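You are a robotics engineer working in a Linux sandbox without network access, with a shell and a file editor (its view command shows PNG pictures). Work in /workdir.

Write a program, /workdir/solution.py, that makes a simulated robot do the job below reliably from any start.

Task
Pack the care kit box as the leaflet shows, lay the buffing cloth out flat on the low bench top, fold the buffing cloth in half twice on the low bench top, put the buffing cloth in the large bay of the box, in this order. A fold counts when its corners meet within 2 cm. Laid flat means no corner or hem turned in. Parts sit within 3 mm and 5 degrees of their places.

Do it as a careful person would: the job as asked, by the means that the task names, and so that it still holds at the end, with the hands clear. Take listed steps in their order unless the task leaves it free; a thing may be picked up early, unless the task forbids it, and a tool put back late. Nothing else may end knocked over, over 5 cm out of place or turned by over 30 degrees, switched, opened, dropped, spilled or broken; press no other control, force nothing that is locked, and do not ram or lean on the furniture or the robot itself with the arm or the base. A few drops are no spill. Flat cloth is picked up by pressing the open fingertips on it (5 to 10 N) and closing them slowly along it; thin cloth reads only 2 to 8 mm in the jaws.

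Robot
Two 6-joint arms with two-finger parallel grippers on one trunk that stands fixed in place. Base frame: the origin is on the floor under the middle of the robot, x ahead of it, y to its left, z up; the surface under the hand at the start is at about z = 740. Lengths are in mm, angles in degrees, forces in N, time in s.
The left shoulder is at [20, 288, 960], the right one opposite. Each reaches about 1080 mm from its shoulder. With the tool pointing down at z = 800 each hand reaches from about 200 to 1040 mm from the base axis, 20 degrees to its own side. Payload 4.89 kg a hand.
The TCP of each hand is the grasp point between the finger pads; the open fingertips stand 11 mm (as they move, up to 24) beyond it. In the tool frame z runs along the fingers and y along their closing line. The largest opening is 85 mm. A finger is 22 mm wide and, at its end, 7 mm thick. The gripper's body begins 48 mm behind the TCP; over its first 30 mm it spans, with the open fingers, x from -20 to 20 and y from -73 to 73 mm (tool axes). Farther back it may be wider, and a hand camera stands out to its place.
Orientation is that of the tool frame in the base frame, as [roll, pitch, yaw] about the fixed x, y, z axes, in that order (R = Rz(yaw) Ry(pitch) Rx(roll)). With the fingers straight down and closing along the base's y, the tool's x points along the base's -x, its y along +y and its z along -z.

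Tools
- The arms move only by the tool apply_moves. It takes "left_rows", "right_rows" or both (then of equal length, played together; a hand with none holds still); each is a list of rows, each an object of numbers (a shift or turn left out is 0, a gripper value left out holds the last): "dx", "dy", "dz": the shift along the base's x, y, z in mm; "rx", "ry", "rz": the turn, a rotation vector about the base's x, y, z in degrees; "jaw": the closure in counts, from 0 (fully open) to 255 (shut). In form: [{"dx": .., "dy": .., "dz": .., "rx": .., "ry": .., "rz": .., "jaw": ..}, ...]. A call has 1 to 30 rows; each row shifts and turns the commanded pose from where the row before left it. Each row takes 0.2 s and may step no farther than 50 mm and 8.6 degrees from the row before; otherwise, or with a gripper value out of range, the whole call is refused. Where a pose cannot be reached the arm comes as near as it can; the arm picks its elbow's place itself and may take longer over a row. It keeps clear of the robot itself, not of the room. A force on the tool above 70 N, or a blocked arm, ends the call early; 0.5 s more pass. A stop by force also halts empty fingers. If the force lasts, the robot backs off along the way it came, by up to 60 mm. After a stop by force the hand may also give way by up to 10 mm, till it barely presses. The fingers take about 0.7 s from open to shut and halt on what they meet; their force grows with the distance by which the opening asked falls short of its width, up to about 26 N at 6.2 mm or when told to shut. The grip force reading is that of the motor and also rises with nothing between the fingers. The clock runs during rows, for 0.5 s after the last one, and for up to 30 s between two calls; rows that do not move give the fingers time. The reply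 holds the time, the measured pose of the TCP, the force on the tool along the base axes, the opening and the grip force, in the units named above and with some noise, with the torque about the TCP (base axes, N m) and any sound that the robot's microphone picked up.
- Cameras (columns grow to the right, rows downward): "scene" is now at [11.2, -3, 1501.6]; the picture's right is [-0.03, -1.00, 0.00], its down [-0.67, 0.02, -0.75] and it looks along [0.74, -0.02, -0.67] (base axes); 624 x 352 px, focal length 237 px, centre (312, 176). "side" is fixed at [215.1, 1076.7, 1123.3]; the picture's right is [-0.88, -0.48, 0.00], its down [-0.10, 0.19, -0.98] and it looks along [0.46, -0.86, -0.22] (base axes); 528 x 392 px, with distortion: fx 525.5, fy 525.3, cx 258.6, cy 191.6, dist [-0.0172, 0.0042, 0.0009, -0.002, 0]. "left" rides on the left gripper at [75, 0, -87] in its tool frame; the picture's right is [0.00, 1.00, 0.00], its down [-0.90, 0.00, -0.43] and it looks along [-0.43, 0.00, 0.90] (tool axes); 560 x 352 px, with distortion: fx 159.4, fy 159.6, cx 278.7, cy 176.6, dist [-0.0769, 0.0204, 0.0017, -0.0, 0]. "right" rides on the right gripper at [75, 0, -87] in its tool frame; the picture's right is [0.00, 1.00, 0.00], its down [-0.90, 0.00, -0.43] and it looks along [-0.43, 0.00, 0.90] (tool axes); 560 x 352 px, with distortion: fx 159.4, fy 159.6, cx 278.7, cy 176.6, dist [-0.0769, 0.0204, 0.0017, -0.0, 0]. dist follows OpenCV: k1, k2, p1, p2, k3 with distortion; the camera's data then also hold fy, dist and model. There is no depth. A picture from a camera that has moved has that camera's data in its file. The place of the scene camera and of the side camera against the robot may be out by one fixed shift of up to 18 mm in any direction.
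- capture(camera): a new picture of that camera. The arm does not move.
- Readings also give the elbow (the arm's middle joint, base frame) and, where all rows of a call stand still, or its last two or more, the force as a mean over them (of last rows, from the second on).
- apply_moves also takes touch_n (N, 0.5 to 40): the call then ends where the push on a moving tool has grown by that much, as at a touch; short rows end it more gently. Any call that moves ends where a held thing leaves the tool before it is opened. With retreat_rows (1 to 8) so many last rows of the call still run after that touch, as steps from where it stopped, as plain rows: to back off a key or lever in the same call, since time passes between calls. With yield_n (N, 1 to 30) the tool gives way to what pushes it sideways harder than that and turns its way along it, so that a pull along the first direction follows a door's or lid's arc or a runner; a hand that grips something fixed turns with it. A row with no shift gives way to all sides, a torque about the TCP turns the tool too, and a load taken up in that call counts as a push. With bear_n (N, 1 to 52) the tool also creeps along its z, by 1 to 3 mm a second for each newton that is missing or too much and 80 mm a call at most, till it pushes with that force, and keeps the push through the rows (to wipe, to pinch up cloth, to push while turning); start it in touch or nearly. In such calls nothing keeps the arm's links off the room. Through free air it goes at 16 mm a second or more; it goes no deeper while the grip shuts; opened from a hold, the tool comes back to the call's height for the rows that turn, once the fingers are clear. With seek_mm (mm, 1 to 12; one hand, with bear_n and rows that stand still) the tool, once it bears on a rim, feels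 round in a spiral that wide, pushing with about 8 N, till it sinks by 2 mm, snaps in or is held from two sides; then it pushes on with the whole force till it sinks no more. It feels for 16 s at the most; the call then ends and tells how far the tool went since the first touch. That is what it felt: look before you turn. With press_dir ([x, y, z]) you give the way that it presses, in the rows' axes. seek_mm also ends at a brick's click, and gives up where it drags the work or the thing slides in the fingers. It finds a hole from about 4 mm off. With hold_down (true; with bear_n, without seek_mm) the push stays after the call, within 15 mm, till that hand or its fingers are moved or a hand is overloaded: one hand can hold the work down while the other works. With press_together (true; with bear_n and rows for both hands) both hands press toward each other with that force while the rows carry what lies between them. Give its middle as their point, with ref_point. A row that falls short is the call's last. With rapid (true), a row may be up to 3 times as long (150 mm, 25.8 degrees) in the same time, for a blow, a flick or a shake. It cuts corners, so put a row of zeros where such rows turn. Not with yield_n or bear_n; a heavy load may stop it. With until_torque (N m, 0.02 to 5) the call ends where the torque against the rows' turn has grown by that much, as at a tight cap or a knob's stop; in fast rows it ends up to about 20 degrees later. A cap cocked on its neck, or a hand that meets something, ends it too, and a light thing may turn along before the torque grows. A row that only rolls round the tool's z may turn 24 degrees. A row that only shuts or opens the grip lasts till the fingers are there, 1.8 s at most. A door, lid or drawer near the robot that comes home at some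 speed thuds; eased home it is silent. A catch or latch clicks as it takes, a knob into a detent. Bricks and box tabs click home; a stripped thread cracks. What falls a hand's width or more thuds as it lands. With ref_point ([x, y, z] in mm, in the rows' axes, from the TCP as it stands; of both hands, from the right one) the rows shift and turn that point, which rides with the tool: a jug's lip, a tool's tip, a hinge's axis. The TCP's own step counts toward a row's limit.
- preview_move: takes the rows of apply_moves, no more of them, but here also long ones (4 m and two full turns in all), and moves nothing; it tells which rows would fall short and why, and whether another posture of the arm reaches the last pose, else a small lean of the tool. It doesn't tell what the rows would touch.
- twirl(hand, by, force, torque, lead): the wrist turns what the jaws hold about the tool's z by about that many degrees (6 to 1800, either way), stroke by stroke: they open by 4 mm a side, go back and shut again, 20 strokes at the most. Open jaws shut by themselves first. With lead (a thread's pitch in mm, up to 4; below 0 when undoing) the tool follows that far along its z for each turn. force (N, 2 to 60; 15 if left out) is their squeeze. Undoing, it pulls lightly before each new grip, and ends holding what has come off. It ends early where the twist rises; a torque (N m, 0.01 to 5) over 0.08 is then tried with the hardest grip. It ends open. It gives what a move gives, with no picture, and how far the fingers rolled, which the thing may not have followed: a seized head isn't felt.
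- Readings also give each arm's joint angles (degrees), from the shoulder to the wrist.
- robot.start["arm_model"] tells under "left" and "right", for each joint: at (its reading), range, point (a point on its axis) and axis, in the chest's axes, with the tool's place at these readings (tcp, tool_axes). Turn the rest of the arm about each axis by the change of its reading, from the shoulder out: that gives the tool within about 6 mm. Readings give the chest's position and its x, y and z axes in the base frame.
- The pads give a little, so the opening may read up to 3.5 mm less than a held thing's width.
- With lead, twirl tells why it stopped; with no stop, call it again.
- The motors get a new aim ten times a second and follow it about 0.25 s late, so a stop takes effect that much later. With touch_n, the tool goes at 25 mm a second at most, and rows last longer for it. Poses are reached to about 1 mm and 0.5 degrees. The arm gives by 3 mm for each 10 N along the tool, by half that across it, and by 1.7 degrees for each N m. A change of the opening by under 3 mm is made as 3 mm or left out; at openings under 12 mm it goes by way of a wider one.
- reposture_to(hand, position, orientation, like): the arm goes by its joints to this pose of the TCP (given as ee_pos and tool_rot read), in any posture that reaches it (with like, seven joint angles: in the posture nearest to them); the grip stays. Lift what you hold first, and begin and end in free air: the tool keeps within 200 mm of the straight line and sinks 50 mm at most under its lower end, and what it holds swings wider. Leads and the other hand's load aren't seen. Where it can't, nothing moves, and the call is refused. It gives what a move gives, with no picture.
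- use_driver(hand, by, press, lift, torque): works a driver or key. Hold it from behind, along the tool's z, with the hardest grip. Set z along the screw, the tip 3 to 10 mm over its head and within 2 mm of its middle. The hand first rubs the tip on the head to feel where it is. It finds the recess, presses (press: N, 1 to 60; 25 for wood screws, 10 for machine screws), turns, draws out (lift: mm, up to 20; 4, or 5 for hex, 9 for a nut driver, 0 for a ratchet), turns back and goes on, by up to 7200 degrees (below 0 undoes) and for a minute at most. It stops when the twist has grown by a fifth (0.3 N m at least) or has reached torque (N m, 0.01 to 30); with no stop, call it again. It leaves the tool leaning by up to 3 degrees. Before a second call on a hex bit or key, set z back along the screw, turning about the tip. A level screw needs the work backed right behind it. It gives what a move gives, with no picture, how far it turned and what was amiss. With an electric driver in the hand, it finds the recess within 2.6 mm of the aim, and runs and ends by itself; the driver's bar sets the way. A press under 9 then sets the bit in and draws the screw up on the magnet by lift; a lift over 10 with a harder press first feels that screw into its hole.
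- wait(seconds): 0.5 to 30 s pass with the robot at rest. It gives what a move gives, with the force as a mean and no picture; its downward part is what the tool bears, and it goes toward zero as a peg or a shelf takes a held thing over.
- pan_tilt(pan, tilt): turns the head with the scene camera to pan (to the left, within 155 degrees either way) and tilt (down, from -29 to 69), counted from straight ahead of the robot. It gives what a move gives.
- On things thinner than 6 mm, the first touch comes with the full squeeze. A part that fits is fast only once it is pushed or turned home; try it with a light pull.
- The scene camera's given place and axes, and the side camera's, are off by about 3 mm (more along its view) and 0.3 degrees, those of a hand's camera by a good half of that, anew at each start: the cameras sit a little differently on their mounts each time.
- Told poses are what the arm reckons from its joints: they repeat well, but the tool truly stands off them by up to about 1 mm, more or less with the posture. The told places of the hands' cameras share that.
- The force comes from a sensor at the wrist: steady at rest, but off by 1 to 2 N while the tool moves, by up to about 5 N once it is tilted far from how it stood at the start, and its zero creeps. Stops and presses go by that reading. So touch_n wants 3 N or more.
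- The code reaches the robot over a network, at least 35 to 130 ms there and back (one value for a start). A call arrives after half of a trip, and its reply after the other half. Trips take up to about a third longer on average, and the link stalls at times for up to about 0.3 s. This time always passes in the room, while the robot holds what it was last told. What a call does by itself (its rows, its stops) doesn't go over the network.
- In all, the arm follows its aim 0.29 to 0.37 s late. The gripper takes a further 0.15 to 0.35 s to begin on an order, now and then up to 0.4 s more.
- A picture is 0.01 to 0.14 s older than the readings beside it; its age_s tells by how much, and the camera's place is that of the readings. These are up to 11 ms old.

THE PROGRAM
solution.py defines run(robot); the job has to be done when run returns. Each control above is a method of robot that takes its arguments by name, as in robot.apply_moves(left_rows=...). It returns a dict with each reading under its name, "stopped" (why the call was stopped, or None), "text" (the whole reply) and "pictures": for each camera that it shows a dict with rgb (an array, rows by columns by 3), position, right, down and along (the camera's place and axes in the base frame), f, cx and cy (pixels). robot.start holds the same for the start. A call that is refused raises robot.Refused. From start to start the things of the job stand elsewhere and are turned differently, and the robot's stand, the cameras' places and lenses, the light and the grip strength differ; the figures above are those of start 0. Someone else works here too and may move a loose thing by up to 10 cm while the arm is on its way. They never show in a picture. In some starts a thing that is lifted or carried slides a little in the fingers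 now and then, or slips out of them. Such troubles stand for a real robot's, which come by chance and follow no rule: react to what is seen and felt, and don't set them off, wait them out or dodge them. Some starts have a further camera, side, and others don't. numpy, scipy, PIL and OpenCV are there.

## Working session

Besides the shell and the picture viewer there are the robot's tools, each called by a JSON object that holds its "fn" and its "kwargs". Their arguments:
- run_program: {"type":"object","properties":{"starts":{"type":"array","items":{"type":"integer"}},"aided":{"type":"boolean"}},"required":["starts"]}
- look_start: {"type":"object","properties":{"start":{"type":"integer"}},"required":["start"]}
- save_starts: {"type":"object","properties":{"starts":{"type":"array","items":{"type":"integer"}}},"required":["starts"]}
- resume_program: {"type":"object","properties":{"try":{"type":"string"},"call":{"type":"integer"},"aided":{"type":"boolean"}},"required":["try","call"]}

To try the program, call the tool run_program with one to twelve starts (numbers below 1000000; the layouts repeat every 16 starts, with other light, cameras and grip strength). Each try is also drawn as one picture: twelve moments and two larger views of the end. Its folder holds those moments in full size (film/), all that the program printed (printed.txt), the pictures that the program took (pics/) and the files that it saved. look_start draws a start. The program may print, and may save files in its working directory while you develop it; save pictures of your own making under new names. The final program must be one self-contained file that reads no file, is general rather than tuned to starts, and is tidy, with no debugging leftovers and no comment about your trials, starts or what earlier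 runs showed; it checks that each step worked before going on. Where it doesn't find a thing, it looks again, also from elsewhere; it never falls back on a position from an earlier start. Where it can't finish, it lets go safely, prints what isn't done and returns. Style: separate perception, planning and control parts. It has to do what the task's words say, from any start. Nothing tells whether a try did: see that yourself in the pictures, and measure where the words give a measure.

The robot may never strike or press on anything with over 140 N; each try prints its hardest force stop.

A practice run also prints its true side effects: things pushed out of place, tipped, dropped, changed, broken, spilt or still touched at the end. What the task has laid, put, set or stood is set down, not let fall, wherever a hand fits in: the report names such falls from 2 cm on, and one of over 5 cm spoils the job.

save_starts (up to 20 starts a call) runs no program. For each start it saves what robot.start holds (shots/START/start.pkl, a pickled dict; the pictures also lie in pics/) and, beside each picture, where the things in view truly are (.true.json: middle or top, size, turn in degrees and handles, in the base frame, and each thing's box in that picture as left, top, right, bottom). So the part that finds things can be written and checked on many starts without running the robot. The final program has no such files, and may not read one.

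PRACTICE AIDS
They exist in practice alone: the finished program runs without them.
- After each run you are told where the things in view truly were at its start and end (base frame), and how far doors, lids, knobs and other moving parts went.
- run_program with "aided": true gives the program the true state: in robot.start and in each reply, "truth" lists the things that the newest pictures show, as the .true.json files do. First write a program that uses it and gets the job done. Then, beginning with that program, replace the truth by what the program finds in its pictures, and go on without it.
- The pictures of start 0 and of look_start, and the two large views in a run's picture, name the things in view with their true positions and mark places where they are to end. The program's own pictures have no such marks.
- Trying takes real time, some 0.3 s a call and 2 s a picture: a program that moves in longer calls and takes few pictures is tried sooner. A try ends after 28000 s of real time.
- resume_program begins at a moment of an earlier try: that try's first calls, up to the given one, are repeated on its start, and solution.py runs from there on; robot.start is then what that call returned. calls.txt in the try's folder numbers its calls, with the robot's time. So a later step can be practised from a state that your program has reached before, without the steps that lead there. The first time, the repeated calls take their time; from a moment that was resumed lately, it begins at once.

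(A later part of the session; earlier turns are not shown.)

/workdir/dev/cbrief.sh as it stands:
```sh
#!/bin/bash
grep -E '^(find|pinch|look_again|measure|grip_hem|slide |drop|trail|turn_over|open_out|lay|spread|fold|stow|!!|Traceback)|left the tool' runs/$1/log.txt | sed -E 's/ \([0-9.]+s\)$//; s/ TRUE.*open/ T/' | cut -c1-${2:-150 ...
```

{"fn": "resume_program", "kwargs": {"try": "013_start0", "call": 59, "aided": true}}

```text
start 0: the program ran to its end; ended at 318 s after 112 calls; force stops 0; side effects: none; picture: runs/034_start0/film.png
truly, at the start (base frame, mm): care kit box middle [812.0, 246.0, 756.0], turned 163.0 degrees; box divider middle [658.0, -471.0, 762.0], turned -105.0 degrees; well rack middle [750.0, -535.0, 767.0], turned -90.0 degrees; board oil bottle middle [959.0, -512.0, 794.0], turned 79.0 degrees; beeswax tin middle [847.0, -463.0, 769.0], turned 2.0 degrees; wax applicator middle [919.0, -368.0, 754.0], turned 153.0 degrees; sanding cork middle [904.0, -493.0, 776.0], turned -40.0 degrees; buffing cloth middle [836.0, -201.0, 757.0], its own corners [[710.0, -202.0, 743.0], [812.0, -231.0, 741.0], [938.0, -119.0, 741.0], [830.0, -276.0, 741.0]], 27% lying open; low bench top top [1010.0, -200.0, 740.0], turned -90.0 degrees; large bay of the box top [821.0, 276.0, 746.0], turned 163.0 degrees; care kit job board middle [805.0, -535.0, 750.0], turned -90.0 degrees
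truly, at the end (base frame, mm): care kit box middle [773.0, 305.0, 756.0], turned 91.0 degrees; box divider middle [658.0, -471.0, 762.0], turned -105.0 degrees; well rack middle [750.0, -535.0, 767.0], turned -90.0 degrees; board oil bottle middle [959.0, -512.0, 794.0], turned 79.0 degrees; beeswax tin middle [847.0, -463.0, 769.0], turned 2.0 degrees; wax applicator middle [919.0, -368.0, 754.0], turned 153.0 degrees; sanding cork middle [904.0, -493.0, 776.0], turned -40.0 degrees; buffing cloth middle [798.0, 303.0, 749.0], its own corners [[741.0, 223.0, 747.0], [752.0, 220.0, 747.0], [742.0, 218.0, 752.0], [743.0, 221.0, 753.0]], 27% lying open; low bench top top [1010.0, -200.0, 740.0], turned -90.0 degrees; large bay of the box top [804.0, 305.0, 746.0], turned 91.0 degrees; mdf backing board middle [1130.0, 350.0, 749.0], turned -90.0 degrees; care kit job board middle [805.0, -535.0, 750.0], turned -90.0 degrees
```

```bash
cd /workdir; dev/cbrief.sh 034_start0 200
```

```text
find open 0.97 uneven 14.2 [644 -223] -137 f0.3 | [938 -217] -40 f0.3 | [650 56] 131 f0.7 | [941 36] 24 f2.3 T 0.96
slide 
look_again left exp [590 84] 135 f0.0 seen [596 100] 130 f0.3 T 0.98
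look_again right exp [590 -194] -135 f0.0 seen [592 -196] -135 f0.0 T 0.98
grip_hem o1.6/26 o1.6/25
lay apart 257
turn_over t=179
find open 1.00 uneven 6.9 [614 -209] -131 f0.4 | [913 -203] -43 f0.5 | [910 92] 48 f0.6 | [620 85] 130 f0.6 T 0.99
spread FLAT t=188
slide 
look_again left exp [590 92] 135 f0.0 seen [591 93] 138 f1.0 T 0.98
look_again right exp [590 -202] -135 f0.0 seen [593 -201] -132 f0.3 T 0.98
grip_hem o1.9/26 o1.6/26
look_again left exp [881 93] 45 f0.0 seen [885 102] 48 f0.4 T 0.50
look_again right exp [883 -201] -45 f0.0 seen [891 -190] -39 f0.2 T 0.50
fold_over 
measure [814.1 -46.2 744.5] yaw 1.36 tilt 0.0 size [143.7 293.7] GAPS [7 8 287 287 294 294] T 0.51
slide 
look_again right exp [590 -167] -135 f0.0 seen [592 -174] -135 f0.4 T 0.50
grip_hem o2.6/27
look_again right exp [882 -174] -45 f0.0 seen [890 -165] -50 f0.6 T 0.27
fold_over 
measure [815.6 -93.2 744.5] yaw 2.74 tilt 0.0 size [144.7 145.4] GAPS [8 9 11 12 19 20] T 0.26
slide 
grip_hem o3.5/26
stow t=318 GAPS [3 7 7 11 11 11] T 0.27
```

```bash
cd /workdir; ls; ls dev; wc -l dev/p*.py solution.py
```

```text
dev
pics
runs
shots
solution.py
start0
base0.py
brief.sh
build.sh
c1.py
cbrief.sh
cshow.py
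e1.py
e10.py
e11.py
e12.py
e13.py
e14.py
e15.py
e16.py
e17.py
e18.py
e19.py
e2.py
e20.py
e21.py
e3.py
e4.py
e5.py
e6.py
e7.py
e8.py
e9.py
last.sh
lib.py
m1.py
mock.py
mont.py
p00_head.py
p05_shapes.py
p10_view.py
p12_find.py
p14_fit.py
p16_cloth.py
p20_scene.py
p30_kin.py
p32_plan.py
p34_cloth_plan.py
p40_ctl.py
p42_eyes.py
p44_pack.py
p46_cloth.py
p90_run.py
sub.py
t_find.py
t_plan.py
top.py
truth.py
v_drape.py
x_clog.py
x_cloth.py
x_cloth2.py
x_dbg.py
x_util.py
   110 dev/p00_head.py
   161 dev/p05_shapes.py
    90 dev/p10_view.py
   199 dev/p12_find.py
    88 dev/p14_fit.py
   142 dev/p16_cloth.py
   134 dev/p20_scene.py
    51 dev/p30_kin.py
   247 dev/p32_plan.py
   133 dev/p34_cloth_plan.py
   138 dev/p40_ctl.py
   105 dev/p42_eyes.py
   233 dev/p44_pack.py
   294 dev/p46_cloth.py
    33 dev/p90_run.py
  2247 solution.py
  4405 total
```

```bash
cd /workdir; cat dev/p46_cloth.py
```

```text
# ======================================================================================
# Control: handling the cloth
# ======================================================================================
PRESS_DOWN = [0, 0, -1]
HIGH_LOOK_Z = 1075.0


class ClothHands:
    """What the hands can do with the cloth."""

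    def __init__(self, body, eyes, scene):
        self.body, self.eyes, self.scene = body, eyes, scene

    def region(self):
        return (self.scene.front - 45, -480), (self.scene.front + 500, 330)

    def find(self, hand="right"):
        """Looks at the cloth from above till all its outline has been seen."""
        self.eyes.park("left" if hand == "right" else "right")
        near = self.scene.cloth.mean(axis=0) if len(self.scene.cloth) else vec(self.scene.front + 200, CLOTH_Y - 100, 0)
        look = lambda p, shift: self.eyes.look(hand, at_height(p + shift, HIGH_LOOK_Z), at_height(p, BENCH_Z), yaws=(0, 30, -30))
        views = [look(near, side * 70 * Y) for side in (-1, 1)]
        for elsewhere in (vec(0, -220, 0), vec(0, 220, 0), vec(160, 0, 0), vec(-100, 0, 0)):
            outline = Outline(views, self.region())
            if outline and outline.sure.all():
                break
            views.append(look(outline.points[~outline.sure].mean(axis=0) if outline else near + elsewhere, 0 * Y))
        sight = ClothSight(views, self.region())
        if not sight.outline:
            raise Failed("the cloth wasn't found")
        self.scene.cloth = at_height(sight.outline.middle, BENCH_Z)[None]
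        return sight

    def look_again(self, hand, corner, reach=25.0):
        """A corner as the hand's camera shows it from close by, or None."""
        return Outline([self.eyes.view(hand)], around(corner.p, 90), corner.p[2]).corner_near(corner, reach)

    def pinch(self, hand, corner, later):
        """Pinches up the cloth at a corner that is later to point along this bearing; returns the Pinch."""
        arm = self.body.arms[hand]
        pinch = plan_pinch(arm, corner, later)
        if pinch is None:
            raise Failed("the cloth is out of reach")
        self.eyes.travel(hand, tips_reaching(arm, at_height(corner.p, CLEAR_Z - 24), pinch.yaw), jaw=85)
        self.body.move(hand, pinch.tool.raised(65))
        outline = Outline([self.eyes.view(hand)], around(corner.p, 90))
        if not outline or outline.gaps([corner.p])[0] > 25:
            raise Failed("the cloth has moved")
        seen = outline.corner_near(corner, 25)
        if seen:
            pinch = Pinch(pinch.tool.shifted(seen.p - corner.p), pinch.yaw, pinch.out)
        self.body.move(hand, pinch.tool.raised(22), jaw=PINCH_OPENING)
        self.body.touch(hand, pinch.tool.raised(-10), 4)
        closing = [{"jaw": jaw_counts(opening)} for opening in np.linspace(PINCH_OPENING, 12, 5)[1:]]
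        self.body.send({hand: closing + [{"jaw": 255}, {}]}, bear_n=6, press_dir=PRESS_DOWN)
        self.body.move(hand, self.body.pose(hand).raised(20), step=15)
        if not self.has_cloth(hand):
            raise Failed("the cloth is not in the fingers")
        return pinch

    def has_cloth(self, hand):
        return 0.15 < self.body.opening(hand) < 12 and self.body.squeeze(hand) > 1

    def carry(self, paths, step=30.0):
        """Moves hands that hold the cloth; they have to keep it."""
        self.body.go(paths, step=step)
        if not all(self.has_cloth(hand) for hand in paths):
            raise Failed("the cloth slipped from the fingers")

    def unpinch(self, hands):
        """Sets the pinched cloth on the bench and spreads its pleat by opening the fingers on it."""
        for hand in hands:
            self.body.touch(hand, self.body.plumb(hand, 40), 3)
        opening = [{"jaw": jaw_counts(opening)} for opening in np.linspace(0, PINCH_OPENING, 5)[1:]]
        self.body.send({hand: opening + [{}] for hand in hands}, bear_n=3, press_dir=PRESS_DOWN)
        self.lift_off(hands)

    def let_fall(self, hands):
        """Lets go of a hem that the hands hold just over the bench."""
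        self.body.send({hand: [{"jaw": jaw_counts(51)}, {}, {}] for hand in hands})
        self.lift_off(hands)

    def lift_off(self, hands):
        self.body.go({hand: [self.body.pose(hand).raised(70)] for hand in hands}, step=20)

    def slide(self, start, goal, presses, opening=0.0, force=4.0):
        """Presses the fingertips on the cloth and slides it along the bench (see slide_paths)."""
        paths = slide_paths(self.body.arms, start, goal, presses, self.scene.front)
        for hand in HANDS:
            if hand not in paths:
                self.eyes.park(hand)
        for hand in sorted(paths, key=lambda hand: self.body.is_at(hand, PARKED[hand])):
            path = paths[hand] = [tool.backed(fingertip(opening) - fingertip(0)) for tool in paths[hand]]
            above = at_height(path[0].to_world(fingertip(opening) * Z), CLEAR_Z - 40)
            self.eyes.travel(hand, tips_reaching(self.body.arms[hand], above, presses[hand][1] + bearing(start.R[:, 0])), jaw=opening)
        self.body.go({hand: [path[0].raised(25)] for hand, path in paths.items()})
        for hand, path in paths.items():
            self.body.touch(hand, path[0].raised(-10), 3)
            path[:] = [tool.raised(self.body.aims[hand].p[2] - path[0].p[2]) for tool in path]
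        self.body.follow(paths, step=14, bear_n=force, press_dir=PRESS_DOWN)
        self.lift_off(list(paths))
        self.scene.cloth = (goal @ start.inverse()).to_world(self.scene.cloth)

    def draw_to_edge(self, corners):
        """Drags the cloth by two corners till the hem between them stands out over the front edge; returns them there."""
        along = corners["left"].p - corners["right"].p
        hem, half = level_pose((corners["left"].p + corners["right"].p) / 2, bearing(along) - 90), norm(along) / 2
        goal = level_pose((self.scene.front - OVERHANG, CLOTH_Y, CLOTH_Z), 0)
        self.slide(hem, goal, {hand: (vec(45, SIDES[hand] * (half - 28), 0), 0.0) for hand in HANDS})
        return {hand: self.corner_at_edge(hand, goal.to_world(SIDES[hand] * half * Y), SIDES[hand]) for hand in HANDS}

    def corner_at_edge(self, hand, expected, side):
        corner = self.look_again(hand, Corner(at_height(expected, CLOTH_Z - 4), heading(180 - 45 * side), 0.0))
        if corner is None or not 11 < self.scene.front - corner.p[0] < 34:
            raise Failed("the cloth's hem is not at the edge")
        return corner

    def grip_hem(self, places, opening=45.0, z=BENCH_Z - 1):
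        """Takes the hem that stands out over the front edge. Places are {hand: (y, the camera's side)}."""
        x = self.scene.front - 1
        stages = [(x - 50, 860, 60), (x - 52, 800, 45), (x - 42, z + 8, HEM_PITCH)]
        self.body.go({h: [hem_tool((sx, y, sz), pitch, 0, side) for sx, sz, pitch in stages] for h, (y, side) in places.items()}, jaw=opening)
        self.body.go({h: [hem_tool((x, y, z), HEM_PITCH, 0, side)] for h, (y, side) in places.items()}, step=15)
        self.body.send({hand: [{"jaw": 255}, {}] for hand in places})
        if not all(self.has_cloth(hand) for hand in places):
            raise Failed("the hem is not in the fingers")
        return {hand: vec(x, y, z) for hand, (y, _) in places.items()}

    def trail(self, hand, yaw):
        """Lets the cloth hang from one hand and trails it down along the bench; returns where the fingertips end."""
        arm, now, x = self.body.arms[hand], self.body.pose(hand), self.scene.front + 140
        start, tips = bearing(-now.R[:, 0]), now.to_world(fingertip(0) * Z)
        way = lambda along, z: vec(x, CLOTH_Y - 25 + SIDES[hand] * along, z)
        stages = [(at_height(tips, max(tips[2], 860)), start), (way(30, 1130), start), (way(-120, 1140), yaw), (way(-170, 1135), yaw),
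                  (way(-110, 1080), yaw), (way(170, BENCH_Z + 55), yaw), (way(195, BENCH_Z + 35), yaw)]
        self.carry({hand: [tips_reaching(arm, p, yaw) for p, yaw in stages]})
        self.scene.cloth = way(0, BENCH_Z)[None]
        return stages[-1][0]

    def drop(self):
        """Sets down what the hands hold, opens them and draws them back."""
        holding = [hand for hand in HANDS if self.has_cloth(hand)]
        for hand in HANDS:
            now = self.body.pose(hand)
            if hand not in holding[-1:]:
                self.body.set_jaw(hand, PINCH_OPENING)
                self.body.follow({hand: [now.backed(40), Pose(at_height(now.backed(40).p, max(now.p[2], CLEAR_Z)), now.R)]})
                self.body.follow({hand: [PARKED[hand]]})
            else:
                holding = [hand]
        for hand in holding:
            with contextlib.suppress(Failed):
                if self.body.pose(hand).p[2] > BENCH_Z + 75:
                    self.trail(hand, 0.0)
            self.unpinch([hand])


class Spreader:
    """Lays the cloth out flat: hung from both hands, it is drawn onto the bench over the front edge."""
    ROUNDS = 10

    def __init__(self, hands):
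        self.hands, self.body, self.eyes, self.scene = hands, hands.body, hands.eyes, hands.scene

    def spread(self):
        """Returns the near corners of the flat cloth."""
        trouble = None
        for _ in range(self.ROUNDS):
            try:
                sight = self.hands.find()
                corners = hem_corners(sight.corners, 1.3)
                if corners and self.is_flat(sight):
                    return corners
                if corners and sight.openness() > 0.6:
                    self.turn_over(corners)
                else:
                    self.open_out(sight)
            except Failed as failure:
                trouble = failure
                self.hands.drop()
        raise Failed(f"the cloth is not laid out flat ({trouble})")

    def is_flat(self, sight):
        return sight.openness() > 0.92 and sight.unevenness() < 7 and sight.outline.points[:, 0].min() > self.scene.front

    def open_out(self, sight):
        """Takes one corner, trails the cloth from it, takes a second hold, and lays the cloth."""
        first = next((c for c in sight.corners if c.flaw < 2), None) or tip_of(sight.outline.points, -Y)
        if plan_pinch(self.body.arms["right"], first, -90) is None:
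            start = level_pose(first.p - 45 * first.out, 0)
            goal = start.shifted(130 * unit(vec(self.scene.front + 100, CLOTH_Y, start.p[2]) - start.p))
            self.hands.slide(start, goal, {"right": (np.zeros(3), 0.0)})
            return
        right = self.hands.pinch("right", first, -90)
        held = self.hands.trail("right", right.yaw_for(-90))
        middle = at_height(held + 250 * Y, BENCH_Z)
        outline = Outline([self.eyes.look("left", at_height(middle, 1040), middle, yaws=(0, 30, -30))], around(middle, 220))
        if not outline:
            raise Failed("the trailing cloth is out of sight")
        second = second_hold(outline, held)
        swing = 90 - bearing(second.p - held)
        left = self.hands.pinch("left", second, bearing(second.out) + swing)
        yaws = {"left": left.yaw + swing, "right": right.yaw_for(swing - 80)}
        self.lay(lambda hand, p, _: tips_reaching(self.body.arms[hand], p, yaws[hand]), CLOTH_Y - 25, 100, 25, stretch=80)
        self.hands.unpinch(HANDS)

    def turn_over(self, corners):
        """Takes the cloth by a hem and lays it anew, so that the other corners hang out and pass over the edge."""
        corners = self.hands.draw_to_edge(corners)
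        tips = self.hands.grip_hem({h: (c.p[1] - SIDES[h] * HEM_INSET, SIDES[h]) for h, c in corners.items()})
        rise = ((0, 16, HEM_PITCH), (30, 60, 35))
        self.hands.carry({h: [hem_tool(tips[h] + vec(dx, 0, dz), pitch, 0, SIDES[h]) for dx, dz, pitch in rise] for h in HANDS}, step=20)
        half = (tips["left"][1] - tips["right"][1]) / 2 - 1
        self.lay(lambda hand, p, pitch: reachable_hem_tool(self.body.arms[hand], p, pitch, SIDES[hand]), CLOTH_Y, half, OVERHANG)
        self.hands.let_fall(HANDS)

    def lay(self, tool_at, y, half, depth, stretch=0.0):
        """Lets the cloth hang from both hands, which hold it depth from its hem, and draws it onto the bench."""
        front = self.scene.front
        both = lambda *stages: {h: [tool_at(h, vec(front + x, y + SIDES[h] * half, z), pitch) for x, z, pitch in stages] for h in HANDS}
        self.hands.carry(both((110, 900, 60), (60, 1045, 75)))
        if stretch:
            self.body.follow({hand: [self.body.aims[hand].shifted(SIDES[hand] * stretch * Y)] for hand in HANDS}, step=5, touch_n=3)
            half = norm(np.subtract(*(self.body.pose(hand).to_world(fingertip(0) * Z) for hand in HANDS))) / 2 - 5
        end = CLOTH_SIDE - depth + 14
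        self.hands.carry(both((-30, 1040, 75), (-30, 900, 75), (70, 800, 78), (end - 50, 770, 82), (end, 750, 86)))
        self.scene.cloth = vec(front + 160, CLOTH_Y, BENCH_Z)[None]


class Folder:
    """Folds the flat cloth twice, each time by a hem that stands out over the front edge, and lays it in the box."""
    ARC = ((0.0, 755, HEM_PITCH), (0.16, 790, 30), (0.45, 850, 55), (0.63, 845, 70), (0.93, 772, 84))     # share, z, pitch

    def __init__(self, hands):
        self.hands, self.body, self.eyes, self.scene = hands, hands.body, hands.eyes, hands.scene

    def fold_over(self, corners, sides, inset):
        """Grips the hem beside these corners ({hand: Corner}) and lays each on the corner across from it."""
        tips = self.hands.grip_hem({h: (c.p[1] - sides[h] * inset, sides[h]) for h, c in corners.items()})
        grips = {h: HemGrip(tips[h], corners[h], sides[h]) for h in corners}
        targets = {h: Corner(at_height(c.p + CLOTH_SIDE * X, CLOTH_Z + 1), heading(45 * sides[h]), 0.0) for h, c in corners.items()}

        def tool(hand, share, z, pitch):
            p = tips[hand] + share * (grips[hand].landing(targets[hand].p, 0) - tips[hand])
            return reachable_hem_tool(self.body.arms[hand], at_height(p, z), pitch, sides[hand])
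        self.hands.carry({h: [tool(h, *stage) for stage in self.ARC] for h in corners}, step=20)
        for hand in corners:
            targets[hand] = self.hands.look_again(hand, targets[hand], 35) or targets[hand]
        self.hands.carry({h: [tool(h, 1.0, 751, 86)] for h in corners}, step=10)
        self.hands.let_fall(list(corners))

    def measure(self, hand, middle, size):
        """The pose of the folded cloth, which has to be a rectangle of about this size (along x and y)."""
        self.eyes.park("left" if hand == "right" else "right")
        views = [self.eyes.look(hand, at_height(middle + side * 30 * Y, 1000), middle, yaws=(0, 15, -15)) for side in (-1, 1)]
        outline = Outline(views, around(middle, 260), CLOTH_Z + 3)
        if not outline:
            raise Failed("the folded cloth is out of sight")
        frame, seen = sheet_frame(outline.sheet())
        self.scene.cloth = frame.p[None]
        if np.abs(seen - size).max() > 14:
            raise Failed("a fold's corners don't meet")
        return frame, seen

    def fold_twice(self, corners):
        """From the flat cloth's near corners to the pose and size of the packet, whose last fold is nearest."""
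        front, half = self.scene.front, CLOTH_SIDE / 2
        self.fold_over(self.hands.draw_to_edge(corners), SIDES, HEM_INSET)
        strip, size = self.measure("right", vec(front - OVERHANG + 1.5 * half, CLOTH_Y, BENCH_Z), (half, CLOTH_SIDE))
        goal = level_pose((front - OVERHANG + size[1] / 2, CLOTH_Y - 40, strip.p[2]), -90)
        self.hands.slide(strip, goal, {"right": (vec(0, -30, 0), 0.0)}, opening=85, force=5)
        near = goal.to_world((size[0] / 2, -size[1] / 2, 0))
        self.eyes.travel("right", tips_down(near + vec(45, 28, 75), 0))
        self.fold_over({"right": self.hands.corner_at_edge("right", near, -1)}, {"right": -1}, 34)
        return self.measure("left", goal.p + half / 2 * X, (half, half))

    def stow(self, packet, size):
        """Takes the packet by the middle of its last fold and lays it in the large bay, drawing it in over the rim."""
        goal = level_pose((self.scene.front - OVERHANG + size[0] / 2, 0, packet.p[2]), 0)
        self.eyes.find_box("left")
        self.hands.slide(packet, goal, {"left": (np.zeros(3), 0.0)}, opening=85, force=5)
        tip = self.hands.grip_hem({"left": (0.0, -1)}, opening=50, z=BENCH_Z + 1)["left"]
        rise = ((0, 16, HEM_PITCH), (20, 70, 40), (60, 190, 60))
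        box = self.scene.places[BOX]
        floor, yaw = box.to_world((0, LARGE_BAY_Y, BOX.half[2] - BOX.depth)), bearing(-box.R[:, 0])
        over = lambda along, z, pitch: hem_tool(floor + along * heading(yaw) + z * Z, pitch, yaw, -1)
        self.hands.carry({"left": [hem_tool(tip + vec(dx, 0, dz), pitch, 0, -1) for dx, dz, pitch in rise] + [over(190, 195, 60), over(130, 195, 60)]}, step=25)
        lay = ((135, 158, 60), (94, 135, 60), (30, 108, 60), (-10, 85, 60), (-38, 52, 65), (-55, 14, 70))
        self.hands.carry({"left": [over(*stage) for stage in lay]}, step=15)
        self.body.send({"left": [{"jaw": jaw_counts(31)}, {}, {}]})
        self.body.move("left", self.body.pose("left").backed(60), step=15)
        self.eyes.look("left", at_height(floor, 1000), floor)
```

```bash
cd /workdir; cat dev/p34_cloth_plan.py dev/p16_cloth.py dev/p90_run.py dev/c1.py dev/x_clog.py
```

```text
# ======================================================================================
# Planning: the cloth
# ======================================================================================
SIDES = {"left": 1, "right": -1}
CLOTH_Y = -55.0         # the middle of the stretch of bench on which the cloth is worked
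PINCH_OPENING = 40.0
OVERHANG = 21.0         # how far a hem is drawn over the front edge to be gripped
HEM_PITCH = 18.0        # the fingers point down by this much when they take it
FOLD_SPRING = 8.0       # a hem that is let go falls this much farther than it stood in the fingers
HEM_INSET = 18.0        # from a corner along the hem to the middle of the fingers


def tips_down(p, yaw, lean=None):
    """The tool pose that has the shut fingertips at p."""
    return tool_down(p, yaw, lean).backed(fingertip(0))


def tips_reaching(arm, p, yaw):
    """Like tips_down, leaning outward as far as the arm needs to."""
    outward = unit(at_height(p - arm.base, 0))
    for lean in range(0, 70, 5):
        tool = tips_down(p, yaw, lean * outward)
        if arm.reaches(tool, tool.shifted(12 * outward)):
            return tool
    raise Failed("the cloth is out of reach")


def hem_tool(p, pitch, yaw, camera_side):
    """The tool pose with the fingertips at p, pointing along yaw and pitched down, one finger above the other."""
    z = heading(yaw) * math.cos(math.radians(pitch)) - Z * math.sin(math.radians(pitch))
    return Pose(np.asarray(p, float), frame_from(z, np.cross(z, camera_side * heading(yaw + 90)))).backed(fingertip(0))


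def reachable_hem_tool(arm, p, pitch, camera_side):
    """Like hem_tool, pointing ahead and pitched less if the arm needs that."""
    tools = [hem_tool(p, pitch - less, 0, camera_side) for less in (0, 4, 8, 12, 16, 24)]
    return next((tool for tool in tools if arm.reaches(tool.shifted(5 * X))), tools[0])


@dataclass
class Pinch:
    tool: Pose          # with the open fingertips on the cloth
    yaw: float
    out: float          # bearing of the corner's diagonal

    def yaw_for(self, out):
        """The tool's yaw with which the pinched corner points this way."""
        return self.yaw + wrap(out - self.out)


def plan_pinch(arm, corner, later):
    """The best way to pinch a corner that is later to point along this bearing; None if it is out of reach."""
    out, options = bearing(corner.out), []
    hems = [heading(out + 135), heading(out - 135)]
    for skew, flip, lean in itertools.product((0, 22, -22, 45, -45), (0, 180), (0, 10, 20, 30)):
        along = heading(out + skew)
        p = at_height(corner.p + sum((13 + 13 * abs(np.cross(along, hem)[2])) * hem for hem in hems), CLOTH_Z)
        yaw = wrap(out + skew + flip)
        pinch = Pinch(tool_down(p, yaw, lean * along * np.sign(along @ (p - arm.base))).backed(fingertip(PINCH_OPENING)), yaw, out)
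        then = wrap(pinch.yaw_for(later))
        inward = max(0, math.sin(math.radians(then)) * np.sign(arm.base[1]))       # the camera toward the other hand
        options.append((abs(skew) / 45 + lean / 12 + (then / 90) ** 2 + 2 * inward, pinch))
    for _, pinch in sorted(options, key=lambda option: option[0]):
        if arm.reaches(pinch.tool, pinch.tool.raised(-10), pinch.tool.raised(70)):
            return pinch
    return None


def tip_of(points, direction):
    """The farthest of an outline's points in a direction, taken for a corner."""
    p = points[np.argmax(points @ direction)]
    return Corner(p, unit(p - points[np.linalg.norm(points - p, axis=1) < 45].mean(axis=0)), 9.0)


def second_hold(outline, held):
    """Where to take cloth that trails from a held corner: at a neighbouring corner if one shows, else where the
    hem comes out of the far fold, so that the greater part hangs on one side. A short trail is taken at its end."""
    points = outline.points[outline.sure]
    reach = np.linalg.norm((points - held)[:, :2], axis=1)
    end = points[reach.argmax()]
    axis = unit(at_height(end - held, 0))
    for corner in outline.corners():
        beside = np.cross(corner.p - held, axis)[2] > 25 and 200 < norm(corner.p - held) < 300
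        if corner.flaw < 1.3 and (beside or reach.max() < 310 and norm(corner.p - end) < 15):
            return corner
    if reach.max() < 280:
        return tip_of(points, axis)
    return tip_of(points[reach > 205], heading(bearing(axis) - 68))


def hem_corners(corners, flaw):
    """Two true corners at the ends of the edge that best faces the robot, as {hand: Corner}; or None."""
    pairs = []
    for left, right in itertools.permutations([c for c in corners if c.flaw < flaw], 2):
        along = left.p - right.p
        facing = bearing(along) + 90
        skew = max(abs(wrap(bearing(left.out) - facing + 45)), abs(wrap(bearing(right.out) - facing - 45)))
        if abs(norm(along) - CLOTH_SIDE + 5) < 20 and skew < 25 and abs(wrap(facing - 180)) < 120:
            pairs.append((abs(wrap(facing - 180)), {"left": left, "right": right}))
    return min(pairs, key=lambda pair: pair[0])[1] if pairs else None


def slide_paths(arms, start, goal, presses, front):
    """Tool poses that slide the cloth from one level pose to another. Presses are {hand: (point in that frame, yaw)}."""
    count = 1 + int(norm(turn_of(goal.R @ start.R.T)) / 15)
    paths = {hand: [] for hand in presses}
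    for share in np.linspace(0, 1, count + 1):
        frame = start.toward(goal, share)
        nearest = min(frame.to_world(point)[0] for point, _ in presses.values())
        frame = frame.shifted(max(front + 22 - nearest, 0) * (0 < share < 1) * X)
        for hand, (point, yaw) in presses.items():
            paths[hand].append(tips_reaching(arms[hand], at_height(frame.to_world(point), CLOTH_Z), yaw + bearing(frame.R[:, 0])))
    return paths


def sheet_frame(corners):
    """The pose of a rectangle's middle, its x from the edge of the first and last corner across it; and its size."""
    across, along = corners[1] + corners[2] - corners[0] - corners[3], corners[2] + corners[3] - corners[0] - corners[1]
    return level_pose(corners.mean(axis=0), bearing(across + np.cross(along, Z))), vec(norm(across), norm(along)) / 2


@dataclass
class HemGrip:
    tip: np.ndarray
    corner: Corner      # the nearest corner, as it lay
    side: int           # where that is, along y

    def landing(self, target, yaw):
        """Where the fingertips end, so that the held corner falls on the target."""
        depth, aside, _ = self.tip - self.corner.p
        return target + turn(yaw * Z) @ vec(-depth - FOLD_SPRING, aside, 0)


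# ======================================================================================
# Perception: the cloth
# ======================================================================================
CLOTH_SIDE = 290.0
CLOTH_Z = BENCH_Z + 1.5


def greenness(view):
    return -view.tones[..., 1] - 0.5 * view.tones[..., 2]


def cloth_footprint(views, front):
    """Points of the bench that the cloth covers in all the views that show them."""
    grid = bench_grid(((front, -620), (front + 520, 260)), 6)
    seen, green = np.zeros((2, *grid.shape[:2]), int)
    for view in views:
        shown = view.sees(grid + 5 * Z)
        seen += shown
        green += shown & (view.lookup(greenness(view), view.project(grid + 5 * Z)) > 0.22)
    return grid[ndimage.binary_opening((seen > 0) & (green >= 0.7 * seen), np.ones((3, 3)))]


@dataclass
class Corner:
    p: np.ndarray
    out: np.ndarray     # along its diagonal, out of the cloth
    flaw: float         # 0 for a sharp right angle between straight edges; over 1 it hardly is a true corner


def fit_line(points):
    """A point on the line through the points, its direction from the first to the last, and how far they stray from it."""
    middle = points.mean(axis=0)
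    _, spread, axes = np.linalg.svd(points - middle, full_matrices=False)
    return middle, axes[0] * np.sign(axes[0] @ (points[-1] - points[0])), spread[1] / math.sqrt(len(points))


def crossing(first, second):
    """Where two level lines (point, direction) meet."""
    (p, d), (q, e) = first[:2], second[:2]
    return p + d * np.cross(q - p, e)[2] / np.cross(d, e)[2]


class Outline:
    """The outline of the cloth on a level, as far as all the views agree on it: points 1 mm apart, anticlockwise."""

    def __init__(self, views, region, z=CLOTH_Z):
        grid = bench_grid(region, 1.0, z)
        green = np.full(grid.shape[:2], np.inf)
        for view in views:
            pixels = view.project(grid)
            green = np.where(view.lookup(view.clear, pixels, False), np.minimum(green, view.sample(greenness(view), pixels)), green)
        covered = ndimage.binary_opening(np.isfinite(green) & (green > 0.19), np.ones((3, 3)))
        contours = cv2.findContours(covered.astype(np.uint8), cv2.RETR_EXTERNAL, cv2.CHAIN_APPROX_NONE)[0]
        contour = max(contours, key=cv2.contourArea, default=None)
        self.area = 0.0 if contour is None else cv2.contourArea(contour) + len(contour) / 2
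        self.points, self.sure = np.zeros((0, 3)), np.zeros(0, bool)
        if self.area > 400:
            cells = contour[:, 0, ::-1]
            cells = cells if cv2.contourArea(cells, oriented=True) > 0 else cells[::-1]
            points = ndimage.gaussian_filter1d(grid[tuple(cells.T)], 1.5, axis=0, mode="wrap")
            run = np.r_[0, np.cumsum(np.linalg.norm(np.diff(points, axis=0), axis=1))]
            picked = np.searchsorted(run, np.arange(0, run[-1], 1.0))
            self.points = points[picked]
            self.sure = ndimage.binary_erosion(np.isfinite(green), iterations=4)[tuple(cells[picked].T)]     # not cut off

    def __bool__(self):
        return len(self.points) > 80

    @property
    def middle(self):
        return (self.points.min(axis=0) + self.points.max(axis=0)) / 2

    def _corner_at(self, index, length):
        spans = [(index + side * np.arange(7, length)) % len(self.points) for side in (1, -1)]
        lines = [fit_line(self.points[span]) for span in spans]
        angle = bearing(lines[1][1]) - bearing(lines[0][1])
        if not (self.sure[np.concatenate(spans)].all() and 45 < angle % 360 < 135):
            return None
        tip = crossing(*lines)
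        blunt = max(norm(tip - self.points[index]) - 3, 0)
        flaw = norm([(angle % 360 - 90) / 18, lines[0][2] / 1.2, lines[1][2] / 1.2, blunt / 4])
        return Corner(tip, -unit(lines[0][1] + lines[1][1]), flaw)

    def corners(self, length=38):
        """The places where two edges, each about this long, meet at about a right angle; the truest first."""
        if not self:
            return []
        ahead, behind = (np.roll(self.points, -side * 14, axis=0) - self.points for side in (1, -1))
        sharpness = np.cross(ahead, behind)[:, 2] + (ahead * behind).sum(axis=1)
        peaks = np.flatnonzero((sharpness == ndimage.maximum_filter1d(sharpness, 25, mode="wrap")) & (sharpness > 0))
        found = [self._corner_at(index, length) for index in peaks]
        return sorted((corner for corner in found if corner), key=lambda corner: corner.flaw)

    def corner_near(self, corner, reach, length=30):
        """The corner that is this one, seen again; or None."""
        alike = [c for c in self.corners(length) if norm((c.p - corner.p)[:2]) < reach and angle_between(c.out, corner.out) < 35]
        return alike[0] if alike else None

    def sheet(self):
        """The four corners (near right, far right, far left, near left) of the four straight edges that fit the outline."""
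        box = cv2.boxPoints(cv2.minAreaRect(self.points[:, :2].astype(np.float32)))
        corners = np.c_[box, np.full(4, self.points[0, 2])]
        corners = np.array(sorted(corners, key=lambda c: (bearing(c - corners.mean(axis=0)) + 180) % 360))
        for _ in range(2):
            lines = []
            for a, b in zip(corners, np.roll(corners, -1, axis=0)):
                along, aside = (self.points - a) @ unit(b - a), np.cross(unit(b - a), self.points - a)[:, 2]
                on_it = (along > 8) & (along < norm(b - a) - 8) & (np.abs(aside) < 20)
                lines.append(fit_line(self.points[on_it]) if on_it.sum() > 30 else (a, unit(b - a)))
            corners = np.array([crossing(lines[i - 1], lines[i]) for i in range(4)])
        return corners

    def gaps(self, points):
        """How far these points are from the outline."""
        return spatial.cKDTree(self.points[:, :2]).query(np.asarray(points)[:, :2])[0]


class ClothSight:
    """What some views show of the cloth: its outline, and the corners that lie on the bench."""

    def __init__(self, views, region):
        self.outline = Outline(views, region)
        singles, self.corners = [Outline([view], region) for view in views], []
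        for corner in sorted((c for single in singles for c in single.corners()), key=lambda c: c.flaw):
            if all(norm(corner.p - known.p) > 20 for known in self.corners):
                seen = [single for view, single in zip(views, singles) if single and view.sees(corner.p + 6 * np.r_[np.eye(3), -np.eye(3)]).all()]
                raised = max([single.gaps([corner.p])[0] for single in seen], default=0.0)
                self.corners.append(Corner(corner.p, corner.out, math.hypot(corner.flaw, max(raised - 3, 0) / 6)))
        self.corners.sort(key=lambda c: c.flaw)

    def openness(self):
        return self.outline.area / CLOTH_SIDE ** 2

    def unevenness(self):
        """By how many mm the outline fails to be the whole square; a turned-in corner or hem makes it large."""
        corners = self.outline.sheet()
        ends = np.roll(corners, -1, axis=0)
        rim = np.concatenate([np.linspace(a, b, 40) for a, b in zip(corners, ends)])
        short = CLOTH_SIDE - np.linalg.norm(ends - corners, axis=1)
        return float(max(self.outline.gaps(rim).max(), short.max() / 2))


# ======================================================================================
# The job
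# ======================================================================================
def get_ready(eyes, packer, scene):
    """Brings the box within the right hand's reach, calibrates both hands' cameras on it and finds the parts."""
    eyes.park("right")
    for hand in HANDS:
        for _ in range(3):
            eyes.find_box(hand)
            if eyes.calibrate(hand):
                break
        else:
            raise Failed("the box can't be made out")
        if hand == "left":
            packer.slide_box(90)
            eyes.park("left")
    eyes.survey(PARTS)


def run(robot):
    body, scene = Body(robot), Scene()
    eyes = Eyes(body, scene)
    packer = Packer(body, eyes, scene)
    try:
        get_ready(eyes, packer, scene)
        for part in PARTS:
            packer.pack(part)
    except (Failed, robot.Refused) as failure:
        print("Not done:", failure)
    for hand in HANDS:
        body.let_go(hand)
def cloth_ready(robot):
    body, scene = Body(robot), Scene()
    eyes = Eyes(body, scene); packer = Packer(body, eyes, scene)
    eyes.park("right"); eyes.find_box("left"); eyes.calibrate("left"); packer.slide_box(305); eyes.park("left")
    return body, scene, eyes, packer
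def cloth_ready2(robot):
    body, scene = Body(robot), Scene()
    eyes = Eyes(body, scene); packer = Packer(body, eyes, scene)
    eyes.park("right"); eyes.find_box("left"); eyes.calibrate("left"); packer.slide_box(120); eyes.park("left")
    eyes.find_box("right"); eyes.calibrate("right"); eyes.park("right"); packer.slide_box(305)
    return body, scene, eyes, packer
def run(robot):
    body, scene, eyes, packer = (cloth_ready2 if robot.start['time_s']<1 else cloth_ready)(robot)
    hands = ClothHands(body, eyes, scene)
    Spreader.ROUNDS=5; D=hands.drop; n=[0]
    def drop():
        n[0]+=1
        if n[0]>2: raise RuntimeError('too many failures')
        D()
    hands.drop=drop
    try:
        corners=Spreader(hands).spread(); f=Folder(hands); f.stow(*f.fold_twice(corners))
    except Failed as f: print('Not done', f); hands.drop(); hands.find()
# cloth logging (development only)
def tc():
    t=CTX['truth'].get('buffing cloth'); return 'TRUE '+' '.join(rr(c,0) for c in t['own_corners'])+' top %.0f open %.2f'%(t['top_z'],t['lies_open']) if t else ''
def gaps():
    t=CTX['truth'].get('buffing cloth')
    if not t: return ''
    c=np.array(t['own_corners']); return 'GAPS '+rr(sorted(norm(c[i]-c[j]) for i,j in itertools.combinations(range(4),2)),0)
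cs=lambda c:'%s %.0f f%.1f'%(rr(c.p[:2],0),bearing(c.out),c.flaw) if c else 'None'
spy(ClothHands,'find',lambda r,*a:'open %.2f uneven %.1f '%(r.openness(),r.unevenness())+' | '.join(map(cs,r.corners[:4]))+' '+tc())
spy(ClothHands,'pinch',lambda r,s,h,c,o:'%s %s yaw %.0f lean %.0f o%.1f/%.0f %s'%(h,cs(c),r.yaw,angle_between(r.tool.R[:,2],-Z),s.body.opening(h),s.body.squeeze(h),tc()))
spy(ClothHands,'look_again',lambda r,s,h,c,*a:'%s exp %s seen %s %s'%(h,cs(c),cs(r),tc()))
spy(ClothHands,'grip_hem',lambda r,s,*a,**k:' '.join('o%.1f/%.0f'%(s.body.opening(h),s.body.squeeze(h)) for h in r))
spy(ClothHands,'slide'); spy(ClothHands,'drop'); spy(ClothHands,'trail',lambda r,s,h,y:'%s yaw %.0f'%(h,y)); spy(Spreader,'turn_over',lambda r,s,c:'t=%.0f'%s.body.reading['time_s']); spy(Spreader,'open_out',lambda r,s,c:'t=%.0f'%s.body.reading['time_s'])
spy(Spreader,'lay',lambda r,s,*a,**k:'apart %.0f'%norm(np.subtract(*(s.body.pose(h).to_world(24*Z) for h in HANDS)))); spy(Spreader,'spread',lambda r,s:'FLAT t=%.0f'%s.body.reading['time_s'])
spy(Folder,'measure',lambda r,s,*a:'%s size %s %s %s'%(ps(r[0]),rr(r[1]),gaps(),tc())); spy(Folder,'stow',lambda r,s,*a:'t=%.0f %s %s'%(s.body.reading['time_s'],gaps(),tc())); spy(Folder,'fold_over')
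```

```bash
cd /workdir; cat dev/cbrief.sh; dev/cbrief.sh 034_start0 400; ls runs/034_start0 runs/034_start0/film | head -40
```

```text
#!/bin/bash
grep -E '^(find|pinch|look_again|measure|grip_hem|slide |drop|trail|turn_over|open_out|lay|spread|fold|stow|!!|Traceback)|left the tool' runs/$1/log.txt | sed -E 's/ \([0-9.]+s\)$//; s/ TRUE.*open/ T/' | cut -c1-${2:-150}
find open 0.97 uneven 14.2 [644 -223] -137 f0.3 | [938 -217] -40 f0.3 | [650 56] 131 f0.7 | [941 36] 24 f2.3 T 0.96
slide 
look_again left exp [590 84] 135 f0.0 seen [596 100] 130 f0.3 T 0.98
look_again right exp [590 -194] -135 f0.0 seen [592 -196] -135 f0.0 T 0.98
grip_hem o1.6/26 o1.6/25
lay apart 257
turn_over t=179
find open 1.00 uneven 6.9 [614 -209] -131 f0.4 | [913 -203] -43 f0.5 | [910 92] 48 f0.6 | [620 85] 130 f0.6 T 0.99
spread FLAT t=188
slide 
look_again left exp [590 92] 135 f0.0 seen [591 93] 138 f1.0 T 0.98
look_again right exp [590 -202] -135 f0.0 seen [593 -201] -132 f0.3 T 0.98
grip_hem o1.9/26 o1.6/26
look_again left exp [881 93] 45 f0.0 seen [885 102] 48 f0.4 T 0.50
look_again right exp [883 -201] -45 f0.0 seen [891 -190] -39 f0.2 T 0.50
fold_over 
measure [814.1 -46.2 744.5] yaw 1.36 tilt 0.0 size [143.7 293.7] GAPS [7 8 287 287 294 294] T 0.51
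slide 
look_again right exp [590 -167] -135 f0.0 seen [592 -174] -135 f0.4 T 0.50
grip_hem o2.6/27
look_again right exp [882 -174] -45 f0.0 seen [890 -165] -50 f0.6 T 0.27
fold_over 
measure [815.6 -93.2 744.5] yaw 2.74 tilt 0.0 size [144.7 145.4] GAPS [8 9 11 12 19 20] T 0.26
slide 
grip_hem o3.5/26
stow t=318 GAPS [3 7 7 11 11 11] T 0.27
runs/034_start0:
calls.txt
film
film.png
log.txt
pics
printed.txt
solution.py
views.pkl

runs/034_start0/film:
00_89s.png
01_103s.png
02_117s.png
03_133s.png
04_148s.png
05_165s.png
06_186s.png
07_209s.png
08_234s.png
09_261s.png
10_292s.png
11_318s.png
```

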